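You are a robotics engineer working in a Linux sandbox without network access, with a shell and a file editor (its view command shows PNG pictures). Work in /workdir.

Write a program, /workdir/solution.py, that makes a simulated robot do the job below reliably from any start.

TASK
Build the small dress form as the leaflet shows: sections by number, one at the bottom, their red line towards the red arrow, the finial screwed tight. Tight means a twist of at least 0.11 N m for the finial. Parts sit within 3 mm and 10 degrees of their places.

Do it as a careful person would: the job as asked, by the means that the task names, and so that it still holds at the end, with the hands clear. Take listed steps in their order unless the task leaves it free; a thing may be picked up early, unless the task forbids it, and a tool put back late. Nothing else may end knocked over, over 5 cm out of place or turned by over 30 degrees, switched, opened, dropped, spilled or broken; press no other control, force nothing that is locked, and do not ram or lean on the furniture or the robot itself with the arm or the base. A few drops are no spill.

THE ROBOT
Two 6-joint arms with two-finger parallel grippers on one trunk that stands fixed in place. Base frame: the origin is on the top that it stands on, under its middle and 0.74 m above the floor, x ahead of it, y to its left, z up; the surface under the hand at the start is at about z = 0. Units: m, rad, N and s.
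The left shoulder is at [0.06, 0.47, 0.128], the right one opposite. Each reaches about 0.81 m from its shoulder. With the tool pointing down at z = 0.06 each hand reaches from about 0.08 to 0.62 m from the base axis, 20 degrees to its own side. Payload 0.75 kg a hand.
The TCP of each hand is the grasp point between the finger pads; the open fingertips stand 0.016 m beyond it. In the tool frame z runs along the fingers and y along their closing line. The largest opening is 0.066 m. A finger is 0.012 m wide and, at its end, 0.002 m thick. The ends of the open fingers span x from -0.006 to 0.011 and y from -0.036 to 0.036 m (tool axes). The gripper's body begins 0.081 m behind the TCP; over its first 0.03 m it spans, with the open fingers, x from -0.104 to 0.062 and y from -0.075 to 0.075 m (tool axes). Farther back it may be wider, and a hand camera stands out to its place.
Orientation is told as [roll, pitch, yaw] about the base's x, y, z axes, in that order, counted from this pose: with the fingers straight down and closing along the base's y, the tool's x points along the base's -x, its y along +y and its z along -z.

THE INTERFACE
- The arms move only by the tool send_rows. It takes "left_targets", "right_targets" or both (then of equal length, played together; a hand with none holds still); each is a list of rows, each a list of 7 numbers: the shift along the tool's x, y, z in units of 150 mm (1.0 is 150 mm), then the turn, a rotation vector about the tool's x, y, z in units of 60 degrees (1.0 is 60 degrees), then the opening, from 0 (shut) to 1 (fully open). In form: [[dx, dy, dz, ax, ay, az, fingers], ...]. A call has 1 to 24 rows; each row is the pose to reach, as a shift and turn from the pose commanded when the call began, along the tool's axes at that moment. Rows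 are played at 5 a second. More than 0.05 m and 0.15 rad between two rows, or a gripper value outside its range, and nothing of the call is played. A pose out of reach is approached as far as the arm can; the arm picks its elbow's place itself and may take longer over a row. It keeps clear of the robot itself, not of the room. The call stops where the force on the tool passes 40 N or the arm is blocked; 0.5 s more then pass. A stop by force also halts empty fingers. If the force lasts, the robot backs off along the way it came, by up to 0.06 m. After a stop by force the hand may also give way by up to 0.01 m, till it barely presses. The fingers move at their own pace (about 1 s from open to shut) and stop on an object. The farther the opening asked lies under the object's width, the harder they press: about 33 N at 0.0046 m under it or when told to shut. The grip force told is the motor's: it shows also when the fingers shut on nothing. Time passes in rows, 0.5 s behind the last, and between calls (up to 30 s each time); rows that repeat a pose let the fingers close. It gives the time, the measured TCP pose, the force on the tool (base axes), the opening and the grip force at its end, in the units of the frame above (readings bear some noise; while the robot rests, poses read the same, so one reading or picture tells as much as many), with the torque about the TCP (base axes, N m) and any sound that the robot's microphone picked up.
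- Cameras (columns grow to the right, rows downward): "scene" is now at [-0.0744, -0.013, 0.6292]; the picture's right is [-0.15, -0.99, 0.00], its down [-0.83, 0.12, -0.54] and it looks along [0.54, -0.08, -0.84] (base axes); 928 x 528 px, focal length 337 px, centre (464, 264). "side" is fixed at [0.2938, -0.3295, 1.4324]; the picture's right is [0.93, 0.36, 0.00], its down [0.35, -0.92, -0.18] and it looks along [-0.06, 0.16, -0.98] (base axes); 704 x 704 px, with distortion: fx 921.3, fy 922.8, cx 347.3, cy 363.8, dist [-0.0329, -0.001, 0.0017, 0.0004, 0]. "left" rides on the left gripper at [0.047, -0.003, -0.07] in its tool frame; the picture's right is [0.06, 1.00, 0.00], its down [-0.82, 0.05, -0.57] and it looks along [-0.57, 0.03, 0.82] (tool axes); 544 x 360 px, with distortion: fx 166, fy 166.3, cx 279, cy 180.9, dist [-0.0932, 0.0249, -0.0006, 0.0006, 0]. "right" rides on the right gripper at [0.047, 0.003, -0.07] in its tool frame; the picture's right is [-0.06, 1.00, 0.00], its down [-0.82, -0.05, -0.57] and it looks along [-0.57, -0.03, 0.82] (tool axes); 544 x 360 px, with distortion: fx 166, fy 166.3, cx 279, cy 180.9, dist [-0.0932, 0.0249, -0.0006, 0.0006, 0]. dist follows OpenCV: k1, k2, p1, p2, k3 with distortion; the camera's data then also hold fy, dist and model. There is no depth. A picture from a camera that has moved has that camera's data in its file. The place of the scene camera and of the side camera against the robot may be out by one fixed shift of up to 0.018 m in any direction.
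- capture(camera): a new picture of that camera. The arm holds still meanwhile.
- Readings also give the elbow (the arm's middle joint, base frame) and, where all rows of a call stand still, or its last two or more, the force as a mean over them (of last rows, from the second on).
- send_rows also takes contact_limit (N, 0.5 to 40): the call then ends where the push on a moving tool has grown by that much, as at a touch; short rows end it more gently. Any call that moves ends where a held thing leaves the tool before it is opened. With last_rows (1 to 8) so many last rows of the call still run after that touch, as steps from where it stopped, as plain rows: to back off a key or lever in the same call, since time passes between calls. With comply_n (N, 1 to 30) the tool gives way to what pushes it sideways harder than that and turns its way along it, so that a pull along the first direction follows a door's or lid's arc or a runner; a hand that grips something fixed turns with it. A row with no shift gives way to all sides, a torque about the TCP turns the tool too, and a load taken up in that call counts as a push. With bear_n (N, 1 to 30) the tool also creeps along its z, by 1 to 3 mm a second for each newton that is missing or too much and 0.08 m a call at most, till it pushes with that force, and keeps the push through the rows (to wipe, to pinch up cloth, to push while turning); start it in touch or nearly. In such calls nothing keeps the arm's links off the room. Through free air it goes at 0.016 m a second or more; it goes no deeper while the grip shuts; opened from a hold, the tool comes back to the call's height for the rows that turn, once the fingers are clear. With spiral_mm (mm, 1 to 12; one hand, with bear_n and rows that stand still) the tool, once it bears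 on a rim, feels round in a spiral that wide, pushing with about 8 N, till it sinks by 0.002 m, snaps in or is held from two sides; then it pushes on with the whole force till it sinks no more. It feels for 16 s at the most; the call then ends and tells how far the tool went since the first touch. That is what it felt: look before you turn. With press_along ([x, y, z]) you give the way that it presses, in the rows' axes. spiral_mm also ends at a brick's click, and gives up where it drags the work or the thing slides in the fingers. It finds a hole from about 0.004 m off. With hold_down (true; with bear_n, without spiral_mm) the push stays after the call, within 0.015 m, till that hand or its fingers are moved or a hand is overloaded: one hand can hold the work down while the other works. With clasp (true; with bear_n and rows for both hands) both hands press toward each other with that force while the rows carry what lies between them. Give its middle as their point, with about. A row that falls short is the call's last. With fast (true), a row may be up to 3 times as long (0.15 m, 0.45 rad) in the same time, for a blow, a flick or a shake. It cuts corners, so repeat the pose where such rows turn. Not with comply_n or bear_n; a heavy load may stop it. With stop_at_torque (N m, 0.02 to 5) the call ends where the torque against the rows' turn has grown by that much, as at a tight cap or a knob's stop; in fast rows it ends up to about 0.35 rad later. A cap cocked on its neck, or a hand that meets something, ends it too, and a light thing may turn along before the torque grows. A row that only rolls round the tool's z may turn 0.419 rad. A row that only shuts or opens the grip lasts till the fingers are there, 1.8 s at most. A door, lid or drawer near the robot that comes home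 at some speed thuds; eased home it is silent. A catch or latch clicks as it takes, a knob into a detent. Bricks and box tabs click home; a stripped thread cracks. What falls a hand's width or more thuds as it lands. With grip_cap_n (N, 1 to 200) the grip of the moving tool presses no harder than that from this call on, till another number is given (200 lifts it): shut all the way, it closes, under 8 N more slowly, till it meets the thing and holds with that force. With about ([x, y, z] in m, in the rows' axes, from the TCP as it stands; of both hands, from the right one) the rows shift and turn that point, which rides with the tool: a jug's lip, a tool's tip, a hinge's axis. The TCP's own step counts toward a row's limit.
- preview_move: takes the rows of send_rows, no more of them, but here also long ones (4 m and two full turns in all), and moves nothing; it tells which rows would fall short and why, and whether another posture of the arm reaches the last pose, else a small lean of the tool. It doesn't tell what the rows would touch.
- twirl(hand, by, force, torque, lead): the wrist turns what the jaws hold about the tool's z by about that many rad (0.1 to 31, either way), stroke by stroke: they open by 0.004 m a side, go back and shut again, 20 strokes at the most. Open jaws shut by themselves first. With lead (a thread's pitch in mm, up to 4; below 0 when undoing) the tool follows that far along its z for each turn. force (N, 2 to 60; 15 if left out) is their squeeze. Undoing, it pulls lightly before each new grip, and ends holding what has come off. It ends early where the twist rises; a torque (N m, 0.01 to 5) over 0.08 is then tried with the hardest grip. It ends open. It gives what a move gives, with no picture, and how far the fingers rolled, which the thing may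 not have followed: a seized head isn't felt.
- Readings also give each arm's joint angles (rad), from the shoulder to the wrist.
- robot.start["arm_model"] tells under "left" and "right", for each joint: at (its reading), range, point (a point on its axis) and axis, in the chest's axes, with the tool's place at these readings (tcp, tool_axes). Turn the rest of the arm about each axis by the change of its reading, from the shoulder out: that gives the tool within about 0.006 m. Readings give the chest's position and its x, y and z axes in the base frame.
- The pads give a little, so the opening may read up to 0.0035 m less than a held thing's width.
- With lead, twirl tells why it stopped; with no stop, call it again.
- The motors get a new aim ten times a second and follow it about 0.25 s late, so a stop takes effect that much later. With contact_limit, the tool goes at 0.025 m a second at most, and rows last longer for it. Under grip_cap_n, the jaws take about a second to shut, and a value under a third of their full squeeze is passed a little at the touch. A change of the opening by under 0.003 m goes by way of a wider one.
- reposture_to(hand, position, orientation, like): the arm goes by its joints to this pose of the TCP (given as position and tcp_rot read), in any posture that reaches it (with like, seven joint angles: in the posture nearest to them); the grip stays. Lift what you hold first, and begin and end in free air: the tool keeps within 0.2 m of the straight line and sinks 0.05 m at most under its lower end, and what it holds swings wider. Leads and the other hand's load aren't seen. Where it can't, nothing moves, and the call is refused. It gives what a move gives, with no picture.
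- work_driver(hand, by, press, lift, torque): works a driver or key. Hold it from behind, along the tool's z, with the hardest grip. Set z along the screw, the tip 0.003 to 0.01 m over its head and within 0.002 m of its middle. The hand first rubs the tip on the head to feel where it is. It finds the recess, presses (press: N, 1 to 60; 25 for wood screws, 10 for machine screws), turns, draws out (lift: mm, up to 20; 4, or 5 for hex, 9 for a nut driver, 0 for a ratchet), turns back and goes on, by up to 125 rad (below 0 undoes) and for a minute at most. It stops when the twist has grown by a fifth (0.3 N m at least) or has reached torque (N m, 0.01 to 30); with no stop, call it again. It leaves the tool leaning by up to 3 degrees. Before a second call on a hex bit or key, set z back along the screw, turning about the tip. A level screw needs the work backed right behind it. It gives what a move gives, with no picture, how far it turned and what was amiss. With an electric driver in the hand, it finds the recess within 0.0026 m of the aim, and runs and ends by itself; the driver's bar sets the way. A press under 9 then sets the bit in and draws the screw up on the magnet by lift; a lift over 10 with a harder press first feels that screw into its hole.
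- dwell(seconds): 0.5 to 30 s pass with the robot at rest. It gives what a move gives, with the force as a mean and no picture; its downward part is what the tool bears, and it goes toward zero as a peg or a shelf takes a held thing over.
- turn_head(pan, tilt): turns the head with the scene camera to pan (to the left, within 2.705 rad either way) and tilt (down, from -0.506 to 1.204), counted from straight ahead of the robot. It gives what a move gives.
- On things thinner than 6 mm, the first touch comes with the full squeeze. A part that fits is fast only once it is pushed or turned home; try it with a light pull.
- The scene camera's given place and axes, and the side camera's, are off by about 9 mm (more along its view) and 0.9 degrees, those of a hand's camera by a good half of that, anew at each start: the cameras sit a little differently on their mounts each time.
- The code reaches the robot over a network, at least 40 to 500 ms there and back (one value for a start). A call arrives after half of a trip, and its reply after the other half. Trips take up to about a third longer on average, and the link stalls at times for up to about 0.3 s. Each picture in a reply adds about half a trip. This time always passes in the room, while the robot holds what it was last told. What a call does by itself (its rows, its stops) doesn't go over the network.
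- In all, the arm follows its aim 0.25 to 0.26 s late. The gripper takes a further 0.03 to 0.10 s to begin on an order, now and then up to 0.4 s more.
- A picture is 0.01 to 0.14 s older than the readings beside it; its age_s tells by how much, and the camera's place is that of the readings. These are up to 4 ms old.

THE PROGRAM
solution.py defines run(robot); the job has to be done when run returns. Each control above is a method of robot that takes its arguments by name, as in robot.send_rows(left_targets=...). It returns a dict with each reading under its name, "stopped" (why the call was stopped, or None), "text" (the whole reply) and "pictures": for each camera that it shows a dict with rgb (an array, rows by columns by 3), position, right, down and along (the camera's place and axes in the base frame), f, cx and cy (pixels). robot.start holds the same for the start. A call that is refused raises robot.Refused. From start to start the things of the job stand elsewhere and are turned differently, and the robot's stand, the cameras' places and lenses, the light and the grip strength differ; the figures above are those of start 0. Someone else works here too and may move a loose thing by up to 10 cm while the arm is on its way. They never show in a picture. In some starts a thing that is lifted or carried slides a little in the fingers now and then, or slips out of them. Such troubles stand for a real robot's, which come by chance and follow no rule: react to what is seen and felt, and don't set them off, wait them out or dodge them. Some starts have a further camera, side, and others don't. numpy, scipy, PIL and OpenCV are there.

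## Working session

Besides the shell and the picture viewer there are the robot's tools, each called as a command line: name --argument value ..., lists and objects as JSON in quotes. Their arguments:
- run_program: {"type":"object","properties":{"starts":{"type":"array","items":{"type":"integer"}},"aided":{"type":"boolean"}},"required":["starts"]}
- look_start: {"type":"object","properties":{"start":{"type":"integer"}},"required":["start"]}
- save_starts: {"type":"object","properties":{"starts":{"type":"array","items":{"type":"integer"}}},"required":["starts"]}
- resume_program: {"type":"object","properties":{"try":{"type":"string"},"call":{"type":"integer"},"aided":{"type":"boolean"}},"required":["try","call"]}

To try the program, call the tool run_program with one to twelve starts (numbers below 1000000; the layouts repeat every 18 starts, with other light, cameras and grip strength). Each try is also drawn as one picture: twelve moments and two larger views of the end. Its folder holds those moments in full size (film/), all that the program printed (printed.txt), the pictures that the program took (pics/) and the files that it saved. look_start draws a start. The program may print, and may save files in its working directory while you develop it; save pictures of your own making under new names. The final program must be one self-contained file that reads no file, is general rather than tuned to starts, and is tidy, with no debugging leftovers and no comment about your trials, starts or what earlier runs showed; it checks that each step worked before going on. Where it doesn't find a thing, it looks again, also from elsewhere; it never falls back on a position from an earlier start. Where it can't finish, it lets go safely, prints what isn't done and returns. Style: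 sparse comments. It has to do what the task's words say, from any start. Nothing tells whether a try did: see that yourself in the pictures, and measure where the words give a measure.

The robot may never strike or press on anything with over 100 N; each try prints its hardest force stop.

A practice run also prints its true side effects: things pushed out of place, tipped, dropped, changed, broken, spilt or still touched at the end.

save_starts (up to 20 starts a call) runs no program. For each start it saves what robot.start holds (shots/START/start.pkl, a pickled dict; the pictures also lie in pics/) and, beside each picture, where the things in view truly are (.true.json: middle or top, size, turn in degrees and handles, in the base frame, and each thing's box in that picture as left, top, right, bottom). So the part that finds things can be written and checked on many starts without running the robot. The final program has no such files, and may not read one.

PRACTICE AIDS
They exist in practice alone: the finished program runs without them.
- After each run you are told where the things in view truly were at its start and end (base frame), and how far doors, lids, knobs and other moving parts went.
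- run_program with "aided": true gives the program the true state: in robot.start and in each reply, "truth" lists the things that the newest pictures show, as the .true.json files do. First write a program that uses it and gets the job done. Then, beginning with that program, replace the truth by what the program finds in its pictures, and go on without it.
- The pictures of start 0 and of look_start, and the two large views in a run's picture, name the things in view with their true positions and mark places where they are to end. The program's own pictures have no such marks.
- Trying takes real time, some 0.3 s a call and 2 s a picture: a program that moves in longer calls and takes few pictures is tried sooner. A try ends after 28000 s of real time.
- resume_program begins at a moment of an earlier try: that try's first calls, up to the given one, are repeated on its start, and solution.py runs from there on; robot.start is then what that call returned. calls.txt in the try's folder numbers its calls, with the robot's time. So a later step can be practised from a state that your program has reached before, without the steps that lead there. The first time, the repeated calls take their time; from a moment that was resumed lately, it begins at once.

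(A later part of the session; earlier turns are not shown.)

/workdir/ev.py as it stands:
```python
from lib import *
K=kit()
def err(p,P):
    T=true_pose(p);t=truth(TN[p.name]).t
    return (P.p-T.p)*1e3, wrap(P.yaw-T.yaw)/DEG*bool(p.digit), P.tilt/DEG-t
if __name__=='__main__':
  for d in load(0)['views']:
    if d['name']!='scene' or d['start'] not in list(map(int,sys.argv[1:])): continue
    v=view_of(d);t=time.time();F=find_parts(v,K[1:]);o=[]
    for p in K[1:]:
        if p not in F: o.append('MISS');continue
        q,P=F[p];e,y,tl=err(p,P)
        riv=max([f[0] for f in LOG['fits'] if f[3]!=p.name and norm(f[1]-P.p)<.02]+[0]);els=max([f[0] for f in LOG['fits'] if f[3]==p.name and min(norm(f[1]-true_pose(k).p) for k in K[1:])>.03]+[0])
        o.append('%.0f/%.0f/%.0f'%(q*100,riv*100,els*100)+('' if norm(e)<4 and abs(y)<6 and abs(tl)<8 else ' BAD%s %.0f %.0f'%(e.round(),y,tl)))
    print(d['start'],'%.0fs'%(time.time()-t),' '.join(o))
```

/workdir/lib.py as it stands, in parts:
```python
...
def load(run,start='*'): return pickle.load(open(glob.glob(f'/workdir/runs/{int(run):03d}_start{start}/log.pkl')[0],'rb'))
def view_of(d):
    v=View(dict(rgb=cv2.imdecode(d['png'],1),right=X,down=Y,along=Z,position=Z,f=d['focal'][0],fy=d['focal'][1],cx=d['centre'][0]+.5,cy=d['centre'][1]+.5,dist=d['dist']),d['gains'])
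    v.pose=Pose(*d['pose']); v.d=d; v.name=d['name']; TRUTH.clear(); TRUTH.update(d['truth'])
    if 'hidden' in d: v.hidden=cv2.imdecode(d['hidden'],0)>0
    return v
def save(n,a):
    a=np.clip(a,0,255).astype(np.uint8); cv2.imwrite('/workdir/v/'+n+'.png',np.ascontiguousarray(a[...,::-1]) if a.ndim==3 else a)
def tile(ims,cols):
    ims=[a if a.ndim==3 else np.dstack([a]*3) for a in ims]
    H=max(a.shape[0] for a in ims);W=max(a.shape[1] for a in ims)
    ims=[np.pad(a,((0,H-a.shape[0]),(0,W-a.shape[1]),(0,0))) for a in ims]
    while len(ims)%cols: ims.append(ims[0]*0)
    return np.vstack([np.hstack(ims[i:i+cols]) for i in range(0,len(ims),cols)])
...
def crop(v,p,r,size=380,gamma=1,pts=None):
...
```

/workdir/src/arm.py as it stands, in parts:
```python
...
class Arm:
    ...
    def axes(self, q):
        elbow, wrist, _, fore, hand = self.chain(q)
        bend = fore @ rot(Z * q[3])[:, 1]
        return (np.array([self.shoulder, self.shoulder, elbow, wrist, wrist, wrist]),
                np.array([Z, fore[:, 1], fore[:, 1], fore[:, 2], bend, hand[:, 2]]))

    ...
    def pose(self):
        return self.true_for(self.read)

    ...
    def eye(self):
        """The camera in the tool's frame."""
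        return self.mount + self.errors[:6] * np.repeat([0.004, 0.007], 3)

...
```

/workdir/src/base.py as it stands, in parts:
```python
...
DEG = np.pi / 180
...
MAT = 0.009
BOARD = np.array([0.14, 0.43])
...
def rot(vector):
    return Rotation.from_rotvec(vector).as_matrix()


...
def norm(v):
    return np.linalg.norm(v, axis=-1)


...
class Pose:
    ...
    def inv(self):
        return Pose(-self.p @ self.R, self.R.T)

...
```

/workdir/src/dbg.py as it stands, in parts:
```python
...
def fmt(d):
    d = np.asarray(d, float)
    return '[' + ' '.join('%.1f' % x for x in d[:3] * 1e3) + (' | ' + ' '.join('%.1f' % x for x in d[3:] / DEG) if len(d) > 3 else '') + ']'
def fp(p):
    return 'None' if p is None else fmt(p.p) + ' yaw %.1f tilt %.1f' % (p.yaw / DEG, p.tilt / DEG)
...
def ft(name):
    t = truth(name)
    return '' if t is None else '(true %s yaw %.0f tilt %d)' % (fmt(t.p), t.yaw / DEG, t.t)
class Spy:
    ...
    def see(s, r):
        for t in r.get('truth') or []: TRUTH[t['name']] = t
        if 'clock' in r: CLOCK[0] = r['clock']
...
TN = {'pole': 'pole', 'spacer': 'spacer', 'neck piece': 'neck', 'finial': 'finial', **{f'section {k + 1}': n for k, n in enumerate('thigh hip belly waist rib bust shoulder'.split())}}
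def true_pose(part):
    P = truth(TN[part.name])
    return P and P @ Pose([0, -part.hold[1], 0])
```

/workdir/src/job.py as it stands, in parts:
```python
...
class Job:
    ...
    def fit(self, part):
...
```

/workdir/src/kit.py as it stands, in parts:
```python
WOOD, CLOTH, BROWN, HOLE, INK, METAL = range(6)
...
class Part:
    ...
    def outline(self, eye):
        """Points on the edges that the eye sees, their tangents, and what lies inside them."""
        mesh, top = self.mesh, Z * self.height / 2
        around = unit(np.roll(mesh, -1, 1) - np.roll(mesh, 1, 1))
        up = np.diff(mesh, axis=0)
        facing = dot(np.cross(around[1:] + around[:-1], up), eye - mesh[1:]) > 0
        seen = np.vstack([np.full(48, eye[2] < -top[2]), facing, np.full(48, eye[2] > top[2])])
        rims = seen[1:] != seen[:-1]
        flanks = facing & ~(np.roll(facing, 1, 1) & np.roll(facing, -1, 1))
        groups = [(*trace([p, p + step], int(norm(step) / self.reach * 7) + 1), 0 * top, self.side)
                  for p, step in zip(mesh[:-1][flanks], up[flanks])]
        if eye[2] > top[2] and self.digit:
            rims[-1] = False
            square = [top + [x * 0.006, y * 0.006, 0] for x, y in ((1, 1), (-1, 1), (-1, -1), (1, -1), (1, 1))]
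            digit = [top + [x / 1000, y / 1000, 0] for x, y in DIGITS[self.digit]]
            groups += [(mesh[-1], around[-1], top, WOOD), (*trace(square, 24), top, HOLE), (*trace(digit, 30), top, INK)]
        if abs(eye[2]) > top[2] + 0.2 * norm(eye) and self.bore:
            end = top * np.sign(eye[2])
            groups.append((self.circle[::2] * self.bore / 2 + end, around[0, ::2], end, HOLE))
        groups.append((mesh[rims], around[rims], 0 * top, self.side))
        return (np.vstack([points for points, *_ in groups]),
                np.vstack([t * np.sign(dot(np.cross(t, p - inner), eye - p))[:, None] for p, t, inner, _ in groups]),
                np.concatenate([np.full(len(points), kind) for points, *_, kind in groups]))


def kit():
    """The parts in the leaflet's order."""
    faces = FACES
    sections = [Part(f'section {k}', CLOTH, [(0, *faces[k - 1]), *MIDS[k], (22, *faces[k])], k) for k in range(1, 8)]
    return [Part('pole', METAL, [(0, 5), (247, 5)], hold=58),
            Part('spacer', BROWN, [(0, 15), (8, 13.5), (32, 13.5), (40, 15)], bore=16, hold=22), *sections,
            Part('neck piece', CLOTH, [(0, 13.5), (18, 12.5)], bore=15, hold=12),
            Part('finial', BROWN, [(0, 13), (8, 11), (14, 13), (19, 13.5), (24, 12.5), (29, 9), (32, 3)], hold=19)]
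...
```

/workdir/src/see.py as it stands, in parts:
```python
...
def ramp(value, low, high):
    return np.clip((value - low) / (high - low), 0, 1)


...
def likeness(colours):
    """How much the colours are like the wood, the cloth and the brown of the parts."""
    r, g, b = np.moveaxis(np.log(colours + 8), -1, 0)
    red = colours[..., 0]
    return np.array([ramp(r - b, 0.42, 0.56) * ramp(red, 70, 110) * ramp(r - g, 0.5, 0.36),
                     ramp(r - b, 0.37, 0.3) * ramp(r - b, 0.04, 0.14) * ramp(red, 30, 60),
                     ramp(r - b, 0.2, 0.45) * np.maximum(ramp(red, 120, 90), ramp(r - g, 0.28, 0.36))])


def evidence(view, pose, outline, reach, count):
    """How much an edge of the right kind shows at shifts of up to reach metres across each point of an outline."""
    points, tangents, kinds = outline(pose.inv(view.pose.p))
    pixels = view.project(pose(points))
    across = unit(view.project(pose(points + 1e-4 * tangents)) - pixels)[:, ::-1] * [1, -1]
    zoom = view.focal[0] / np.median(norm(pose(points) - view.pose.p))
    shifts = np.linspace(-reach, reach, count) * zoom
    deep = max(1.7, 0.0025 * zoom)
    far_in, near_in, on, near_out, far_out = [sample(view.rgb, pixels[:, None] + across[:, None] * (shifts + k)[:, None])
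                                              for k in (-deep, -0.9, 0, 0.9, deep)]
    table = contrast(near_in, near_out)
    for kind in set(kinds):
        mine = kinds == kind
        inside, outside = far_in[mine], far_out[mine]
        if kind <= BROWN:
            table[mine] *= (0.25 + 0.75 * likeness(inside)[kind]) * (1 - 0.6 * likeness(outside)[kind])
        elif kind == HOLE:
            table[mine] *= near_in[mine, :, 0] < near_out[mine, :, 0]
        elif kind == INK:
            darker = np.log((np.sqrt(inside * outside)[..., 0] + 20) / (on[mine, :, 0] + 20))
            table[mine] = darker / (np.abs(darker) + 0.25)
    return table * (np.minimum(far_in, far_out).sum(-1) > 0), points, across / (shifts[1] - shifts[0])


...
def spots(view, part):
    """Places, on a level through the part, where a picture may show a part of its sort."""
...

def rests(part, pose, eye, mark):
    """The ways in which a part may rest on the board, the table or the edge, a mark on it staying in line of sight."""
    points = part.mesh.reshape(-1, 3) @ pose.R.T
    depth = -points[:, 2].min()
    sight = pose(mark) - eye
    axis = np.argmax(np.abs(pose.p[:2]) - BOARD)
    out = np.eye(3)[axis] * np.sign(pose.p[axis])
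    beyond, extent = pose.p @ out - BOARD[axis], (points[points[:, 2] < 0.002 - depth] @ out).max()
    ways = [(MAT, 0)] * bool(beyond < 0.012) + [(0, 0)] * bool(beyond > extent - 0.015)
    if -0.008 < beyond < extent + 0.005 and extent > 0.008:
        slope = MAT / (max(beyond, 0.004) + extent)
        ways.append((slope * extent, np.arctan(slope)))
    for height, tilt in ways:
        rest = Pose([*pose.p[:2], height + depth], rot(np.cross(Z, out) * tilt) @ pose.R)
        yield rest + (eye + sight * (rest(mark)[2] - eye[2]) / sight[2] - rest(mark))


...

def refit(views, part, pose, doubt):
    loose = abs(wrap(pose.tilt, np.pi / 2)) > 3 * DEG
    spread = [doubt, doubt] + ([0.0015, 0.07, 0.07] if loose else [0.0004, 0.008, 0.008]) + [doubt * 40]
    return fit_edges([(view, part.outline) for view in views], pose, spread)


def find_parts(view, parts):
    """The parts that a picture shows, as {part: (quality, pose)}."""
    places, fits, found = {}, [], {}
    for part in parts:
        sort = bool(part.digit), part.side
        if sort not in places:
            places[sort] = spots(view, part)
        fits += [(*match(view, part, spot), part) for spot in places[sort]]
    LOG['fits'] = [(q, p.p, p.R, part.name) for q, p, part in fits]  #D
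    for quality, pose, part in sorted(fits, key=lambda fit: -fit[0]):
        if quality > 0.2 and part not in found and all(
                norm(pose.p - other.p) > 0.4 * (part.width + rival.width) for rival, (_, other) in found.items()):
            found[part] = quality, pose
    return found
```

View /workdir/v/a.png

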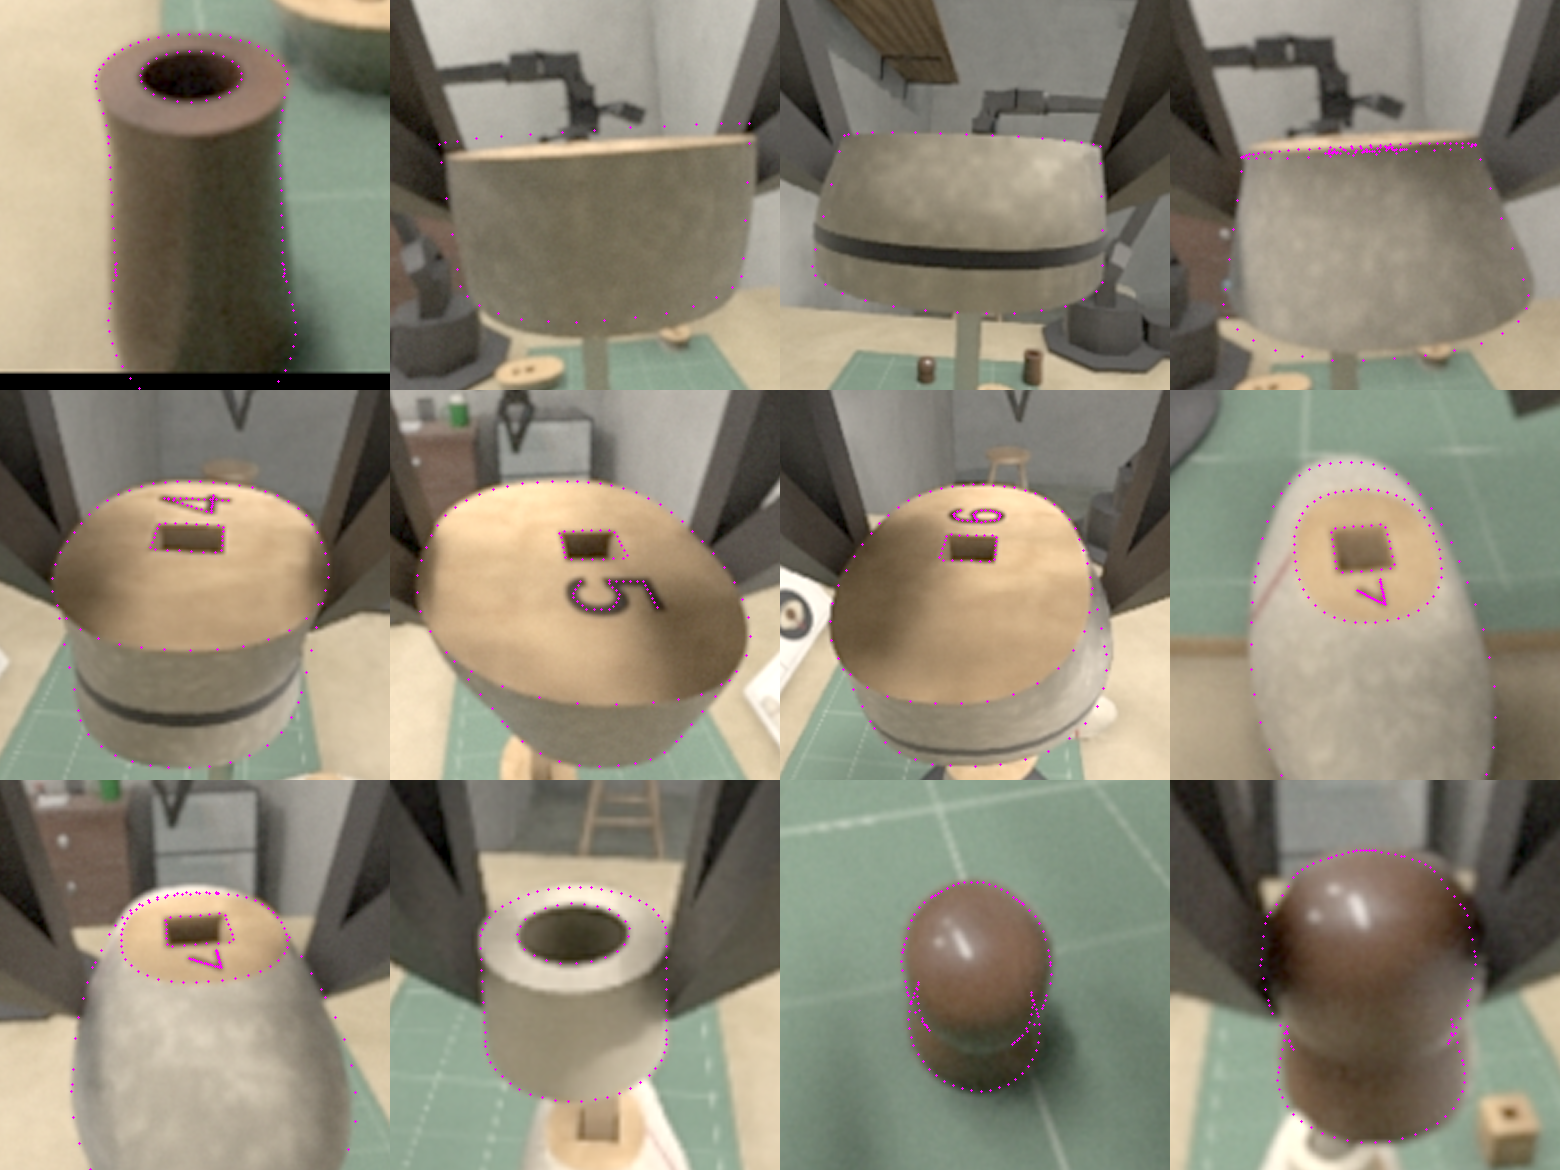

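```bash
cd /workdir && python3 - <<'E'
s=open('src/see.py').read()
i=s.index("    red = colours[..., 0]\n    return np.array([ramp");j=s.index("def evidence")
s=s[:i]+'''    red, warm = colours[..., 0], r - b
    return np.array([ramp(warm, 0.42, 0.56) * ramp(red, 60, 100) * ramp(r - g, 0.5, 0.36),
                     ramp(warm, 0.37, 0.3) * ramp(r - g, -0.1, -0.03) * ramp(warm + red / 1200, 0.1, 0.18),
                     np.maximum(ramp(warm, 0.2, 0.45) * ramp(red, 110, 80), ramp(warm - 1.55 * (g - b), 0.04, 0.08))])


'''+s[j:]
i=s.index("def rests");j=s.index("def refit")
s=s[:i]+'''def rests(part, axes, eye, spot):
    """The ways in which a part seen at a spot may rest: on the board, on the table, or across the edge."""
    mark = Z * part.height / 2 * bool(part.digit)
    points = part.mesh.reshape(-1, 3) @ axes.T
    depth = -points[:, 2].min()
    axis = np.argmax(np.abs(spot[:2]) - BOARD)
    out = np.eye(3)[axis] * np.sign(spot[axis])
    extent = (points[points[:, 2] < 0.002 - depth] @ out).max()
    slope = MAT / max(extent + max(spot @ out - BOARD[axis], 0.004), 0.015)
    for height, tilt, least, most in ((MAT, 0, -1, 0.005), (0, 0, extent - 0.005, 1),
                                      (slope * extent, np.arctan(slope), -0.005, extent + 0.003)):
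        rest = Pose(Z * (height + depth), rot(np.cross(Z, out) * tilt) @ axes)
        rest += eye + (spot - eye) * (rest(mark) - eye)[2] / (spot - eye)[2] - rest(mark)
        if least < rest.p @ out - BOARD[axis] < most:
            yield rest


def match(views, part, spot):
    """The best fit of a part at a spot of the first view, as (quality, pose)."""
    if part.digit:
        turns = rot(np.outer(np.arange(0, 360, 15) * DEG, Z))
    else:
        turns = [np.eye(3), *rot(np.outer(np.arange(0, 180 if part.bore else 360, 30) * DEG, Z)) @ rot(Y * np.pi / 2)]
    poses = [rest for axes in turns for rest in rests(part, axes, views[0].pose.p, spot)]
    poses.sort(key=lambda pose: -sum(evidence(view, pose, part.outline, 0.002, 5)[0].max(1).mean() for view in views))
    chosen = [pose for pose in poses if pose.tilt < 0.8][:3] + [pose for pose in poses if pose.tilt > 0.8][:4]
    return max((refit(views, part, pose, 0.004) for pose in chosen), key=lambda fit: fit[0], default=(0, None))


'''+s[j:]
s=s.replace("match(view, part, spot), part)","match([view], part, spot), part)").replace("for q, p, part in fits]","for q, p, part in fits if p]")
open('src/see.py','w').write(s)
s=open('src/kit.py').read()
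s=s.replace('''        if abs(eye[2]) > top[2] + 0.2 * norm(eye) and self.bore:
            end = top * np.sign(eye[2])
            groups.append((self.circle[::2] * self.bore / 2 + end, around[0, ::2], end, HOLE))
''','''        if abs(eye[2]) > top[2] + 0.2 * norm(eye) and not self.digit:
            end, centre = (-1, top) if eye[2] > 0 else (0, -top)
            groups.append((mesh[end][~rims[end]], around[end][~rims[end]], centre, PLAIN))
            groups += [(self.circle[::2] * self.bore / 2 + centre, around[0, ::2], centre, HOLE)] * bool(self.bore)
''')
open('src/kit.py','w').write(s)
E
sed -i 's/METAL/PLAIN/g' src/*.py; export OMP_NUM_THREADS=1; python3 ev.py $(seq 0 8) > o1 & python3 ev.py $(seq 9 17) >o2; wait; cat o1 o2
```

```text
0 12s 67/52/34 62/45/21 59/47/18 61/44/22 59/39/23 60/42/22 65/49/20 61/31/30 68/0/39 75/40/45 BAD[ 3. -2. -2.] -0 90
1 14s 74/60/40 70/45/23 71/50/21 68/46/22 70/49/27 79/47/23 67/52/21 63/33/30 78/0/39 77/53/48 BAD[ 3. -2. -2.] 0 27
2 13s 76/64/36 68/46/19 68/47/18 67/47/21 69/48/26 68/48/20 63/49/20 63/34/25 74/0/49 82/59/44
3 11s 72/61/33 64/45/18 63/46/18 61/42/19 54/40/22 64/44/23 66/49/22 63/35/25 40/0/40 BAD[428. 366.   5.] 0 90 77/54/46
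4 13s 70/54/34 62/46/19 62/42/18 61/42/20 64/43/23 64/44/21 60/44/19 61/33/26 70/0/38 78/52/46
5 13s 63/51/35 58/46/22 68/51/18 66/44/22 70/48/26 66/46/23 69/53/22 67/34/26 74/0/45 69/43/43 BAD[-5.  4. -2.] 0 90
6 13s 63/56/29 BAD[-6.  3.  7.] 0 -14 65/42/21 63/41/18 65/42/19 65/42/22 66/41/19 62/53/19 59/28/24 68/0/40 47/29/40 BAD[-3. 10.  6.] -0 -2
7 12s 59/49/34 57/43/18 63/45/18 56/40/21 62/43/24 59/47/22 65/48/21 60/29/27 68/0/43 75/42/45 BAD[ 2. -2. -2.] -0 90
8 13s 65/56/37 70/48/21 67/47/19 68/46/23 62/42/25 68/46/24 68/53/24 63/32/28 79/0/40 73/40/48 BAD[ 3. -2. -2.] 0 90
9 12s 63/47/36 65/48/21 50/38/18 65/41/20 64/45/23 60/43/21 59/49/19 58/30/26 38/0/38 BAD[  50. -328.   -4.] -0 90 74/42/48 BAD[ 3. -2. -2.] 0 90
10 13s 69/57/34 59/43/27 69/48/26 69/41/29 62/43/26 68/45/25 70/49/27 65/32/38 76/0/40 70/37/43 BAD[ 3. -2. -2.] 0 90
11 13s 61/65/33 BAD[ 3. -2. -5.] -0 90 67/49/22 63/48/19 65/47/24 68/48/28 64/48/24 71/57/24 64/34/29 73/0/51 72/41/47 BAD[ 3. -2. -2.] 0 90
12 13s 77/60/37 68/49/21 66/48/21 67/46/23 69/47/26 65/47/23 67/49/22 66/33/31 76/0/47 81/56/44
13 12s 74/60/33 67/46/19 66/49/18 67/41/19 61/39/23 66/43/20 67/50/20 64/31/24 73/0/43 54/31/45 BAD[-6.  5. -2.] 0 90
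14 12s 37/46/37 BAD[234. 831. -14.] -0 90 63/45/19 57/44/19 61/41/20 63/42/23 62/41/22 64/46/19 60/28/24 68/0/31 50/36/50 BAD[357. 777.  -3.] -0 90
15 13s 74/64/36 60/49/21 68/51/20 63/45/21 62/41/26 68/46/22 67/51/16 61/34/25 44/0/44 BAD[464.  65.   4.] -0 90 68/43/43 BAD[-5.  5. -3.] 0 90
16 12s 55/59/38 BAD[ 3. -4. -5.] 0 90 62/43/23 64/46/20 70/45/21 63/42/25 71/50/24 72/54/20 65/34/26 62/0/35 76/43/47 BAD[ 2. -4. -2.] -0 90
17 12s 66/51/33 62/42/17 63/44/17 63/40/19 65/41/22 60/42/20 61/43/19 54/27/22 30/0/30 BAD[-151. -546.    5.] 0 90 71/36/41 BAD[ 3. -2. -2.] 0 90
```

```bash
cd /workdir && cat > t5.py <<'E'
from ev import *
ims=[];D={d['start']:d for d in load(0)['views'] if d['name']=='scene'}
for s,k in((3,9),(9,9),(15,9),(17,9),(14,1),(14,10),(6,1),(11,1),(13,10),(1,10)):
    v=view_of(D[s]);p=K[k];T=true_pose(p);S=spots(v,p);sp=S[np.argmin(norm(S-T.p))];q,P=refit([v],p,T,.002);print(s,p.name,len(S),fmt(sp-T.p),round(q,2),fp(P),ft(TN[p.name]))
    ims.append(crop(v,T.p,18,300,.8,np.vstack([P(p.outline(P.inv(v.pose.p))[0]),T.p])))
save('a',tile(ims,5))
E
python3 t5.py
```

```text
3 neck piece 12 [-119.0 -33.0 11.0] 0.67 [-164.8 30.5 8.9] yaw 2.9 tilt 0.0 (true [-165.0 31.0 9.0] yaw 3 tilt 0)
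9 neck piece 12 [-60.0 58.0 2.0] 0.48 [123.6 181.1 18.0] yaw 160.2 tilt 0.1 (true [124.0 182.0 18.0] yaw 160 tilt 0)
15 neck piece 12 [140.0 -95.0 11.0] 0.62 [-177.4 283.7 9.0] yaw 24.5 tilt 0.1 (true [-178.0 283.0 9.0] yaw 25 tilt 0)
17 neck piece 12 [89.0 39.0 11.0] 0.61 [-166.6 103.3 9.0] yaw 179.1 tilt 0.1 (true [-167.0 103.0 9.0] yaw 179 tilt 0)
14 spacer 12 [-208.0 25.0 -9.0] 0.09 [103.6 -390.2 29.0] yaw -166.2 tilt 0.1 (true [106.0 -387.0 29.0] yaw -166 tilt 0)
14 finial 12 [-121.0 132.0 4.0] 0.16 [13.9 -494.4 15.8] yaw -169.2 tilt 0.1 (true [19.0 -494.0 16.0] yaw -170 tilt 0)
6 spacer 12 [-16.0 3.0 5.0] 0.33 [165.7 -251.9 15.0] yaw 86.7 tilt 0.5 (true [166.0 -253.0 15.0] yaw 87 tilt 90)
11 spacer 12 [-16.0 10.0 0.0] 0.79 [215.4 -349.5 19.9] yaw 58.1 tilt 0.0 (true [216.0 -350.0 20.0] yaw 58 tilt 0)
13 finial 12 [-6.0 4.0 -5.0] 0.38 [134.8 -396.2 25.1] yaw -142.0 tilt 0.0 (true [134.0 -396.0 25.0] yaw -142 tilt 0)
1 finial 12 [5.0 -3.0 -5.0] 0.68 [91.4 -428.2 25.0] yaw -51.7 tilt 0.1 (true [91.0 -429.0 25.0] yaw -52 tilt 0)
```

View /workdir/v/a.png

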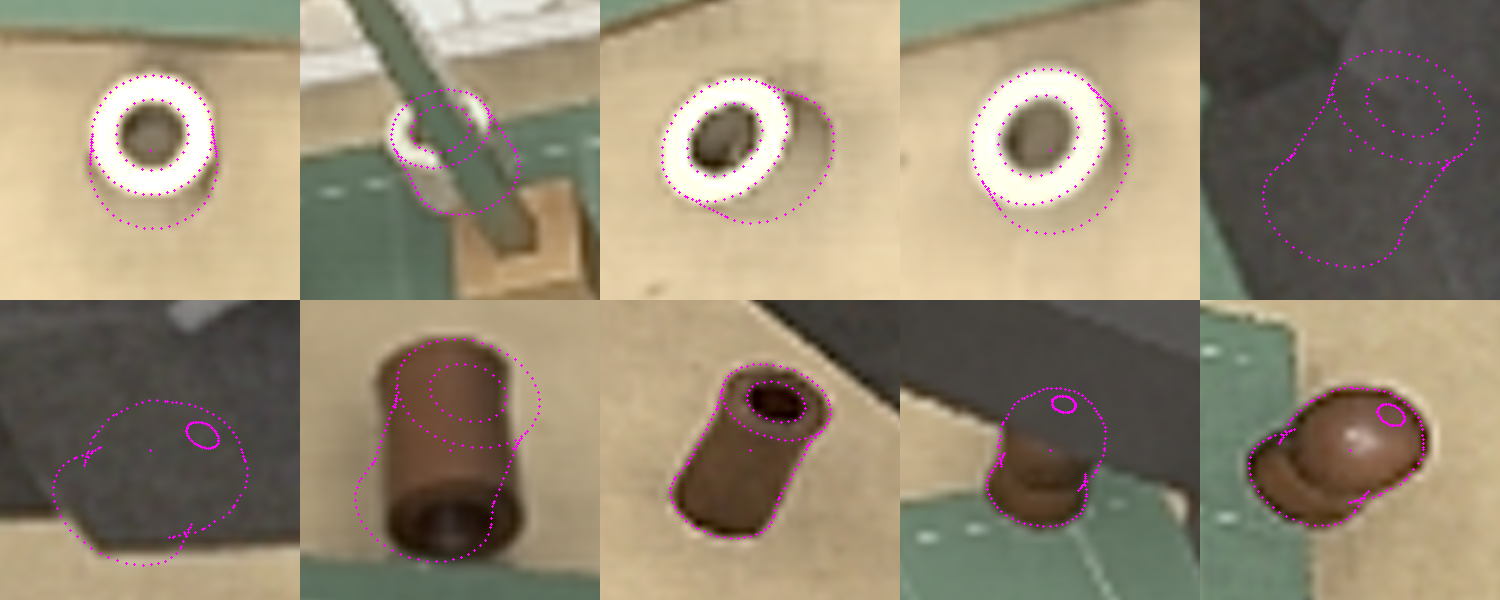

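```bash
cd /workdir && wc -l src/*.py *.py && cat build.py lib.py
```

```text
   178 src/arm.py
   224 src/base.py
    50 src/dbg.py
   255 src/job.py
    82 src/kit.py
    95 src/plan.py
   158 src/see.py
     3 src/x0.py
    23 src/x1.py
     9 build.py
    57 dry.py
    15 ev.py
   104 geo.py
    35 lib.py
    10 mk.py
    18 mont.py
   905 solution.py
    12 t1.py
    22 t2.py
    14 t3.py
    17 t4.py
     6 t5.py
  2292 total
import sys,re
# build.py [final] files...
args=sys.argv[1:]; final=args[0]=='final'
if final: args=args[1:]
txt='\n\n'.join(open(f'src/{a}.py').read().strip('\n')+'\n' for a in args)
if final: txt=''.join(l for l in txt.splitlines(True) if not l.rstrip().endswith('#D'))
import os
open(os.environ.get('OUT','solution.py'),'w').write(txt)
compile(txt,'s','exec')
import pickle,glob,json,os,sys
for _f in os.environ.get('SRC','base dbg arm kit see plan job').split(): exec(compile(open(f'/workdir/src/{_f}.py').read(),f'/workdir/src/{_f}.py','exec'))
np.set_printoptions(precision=2,suppress=True,linewidth=200)
class Fake:
    def __init__(s,n=0): s.start=pickle.load(open(f'/workdir/shots/{n}/start.pkl','rb'))
def load(run,start='*'): return pickle.load(open(glob.glob(f'/workdir/runs/{int(run):03d}_start{start}/log.pkl')[0],'rb'))
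def view_of(d):
    v=View(dict(rgb=cv2.imdecode(d['png'],1),right=X,down=Y,along=Z,position=Z,f=d['focal'][0],fy=d['focal'][1],cx=d['centre'][0]+.5,cy=d['centre'][1]+.5,dist=d['dist']),d['gains'])
    v.pose=Pose(*d['pose']); v.d=d; v.name=d['name']; TRUTH.clear(); TRUTH.update(d['truth'])
    if 'hidden' in d: v.hidden=cv2.imdecode(d['hidden'],0)>0
    return v
def save(n,a):
    a=np.clip(a,0,255).astype(np.uint8); cv2.imwrite('/workdir/v/'+n+'.png',np.ascontiguousarray(a[...,::-1]) if a.ndim==3 else a)
def tile(ims,cols):
    ims=[a if a.ndim==3 else np.dstack([a]*3) for a in ims]
    H=max(a.shape[0] for a in ims);W=max(a.shape[1] for a in ims)
    ims=[np.pad(a,((0,H-a.shape[0]),(0,W-a.shape[1]),(0,0))) for a in ims]
    while len(ims)%cols: ims.append(ims[0]*0)
    return np.vstack([np.hstack(ims[i:i+cols]) for i in range(0,len(ims),cols)])
def plane(v,P,ext,res,ticks=0.01):
    a,b=np.meshgrid(np.arange(ext[0],ext[1],res),np.arange(ext[3],ext[2],-res))
    uv=v.project(P(np.stack([a,b,a*0],-1))).astype(np.float32)
    im=np.clip(cv2.remap(v.rgb,uv[...,0],uv[...,1],cv2.INTER_CUBIC),0,255)
    if ticks:
        m=(np.abs(wrap(a,ticks))<res*.99)&(np.abs(wrap(b,ticks))<res*.99); im[m]=[0,255,255]
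        im[(np.abs(a)<res*2)&(np.abs(b)<res*2)]=[255,0,0]
    return im
def crop(v,p,r,size=380,gamma=1,pts=None):
    u=v.project(np.array(p,float)); k=size/(2*r)
    im=cv2.warpAffine(v.rgb,np.array([[k,0,size/2-k*u[0]],[0,k,size/2-k*u[1]]]),(size,size),flags=cv2.INTER_CUBIC)
    im=(np.clip(im,0,255)/255)**gamma*255
    if pts is not None:
        for q in (v.project(pts)-u)*k+size/2:
            if np.abs(q).max()<5000: cv2.circle(im,(int(round(q[0])),int(round(q[1]))),1,(255,0,255),-1)
    return np.ascontiguousarray(im[::-1,::-1]) if v.name!='scene' else im
```

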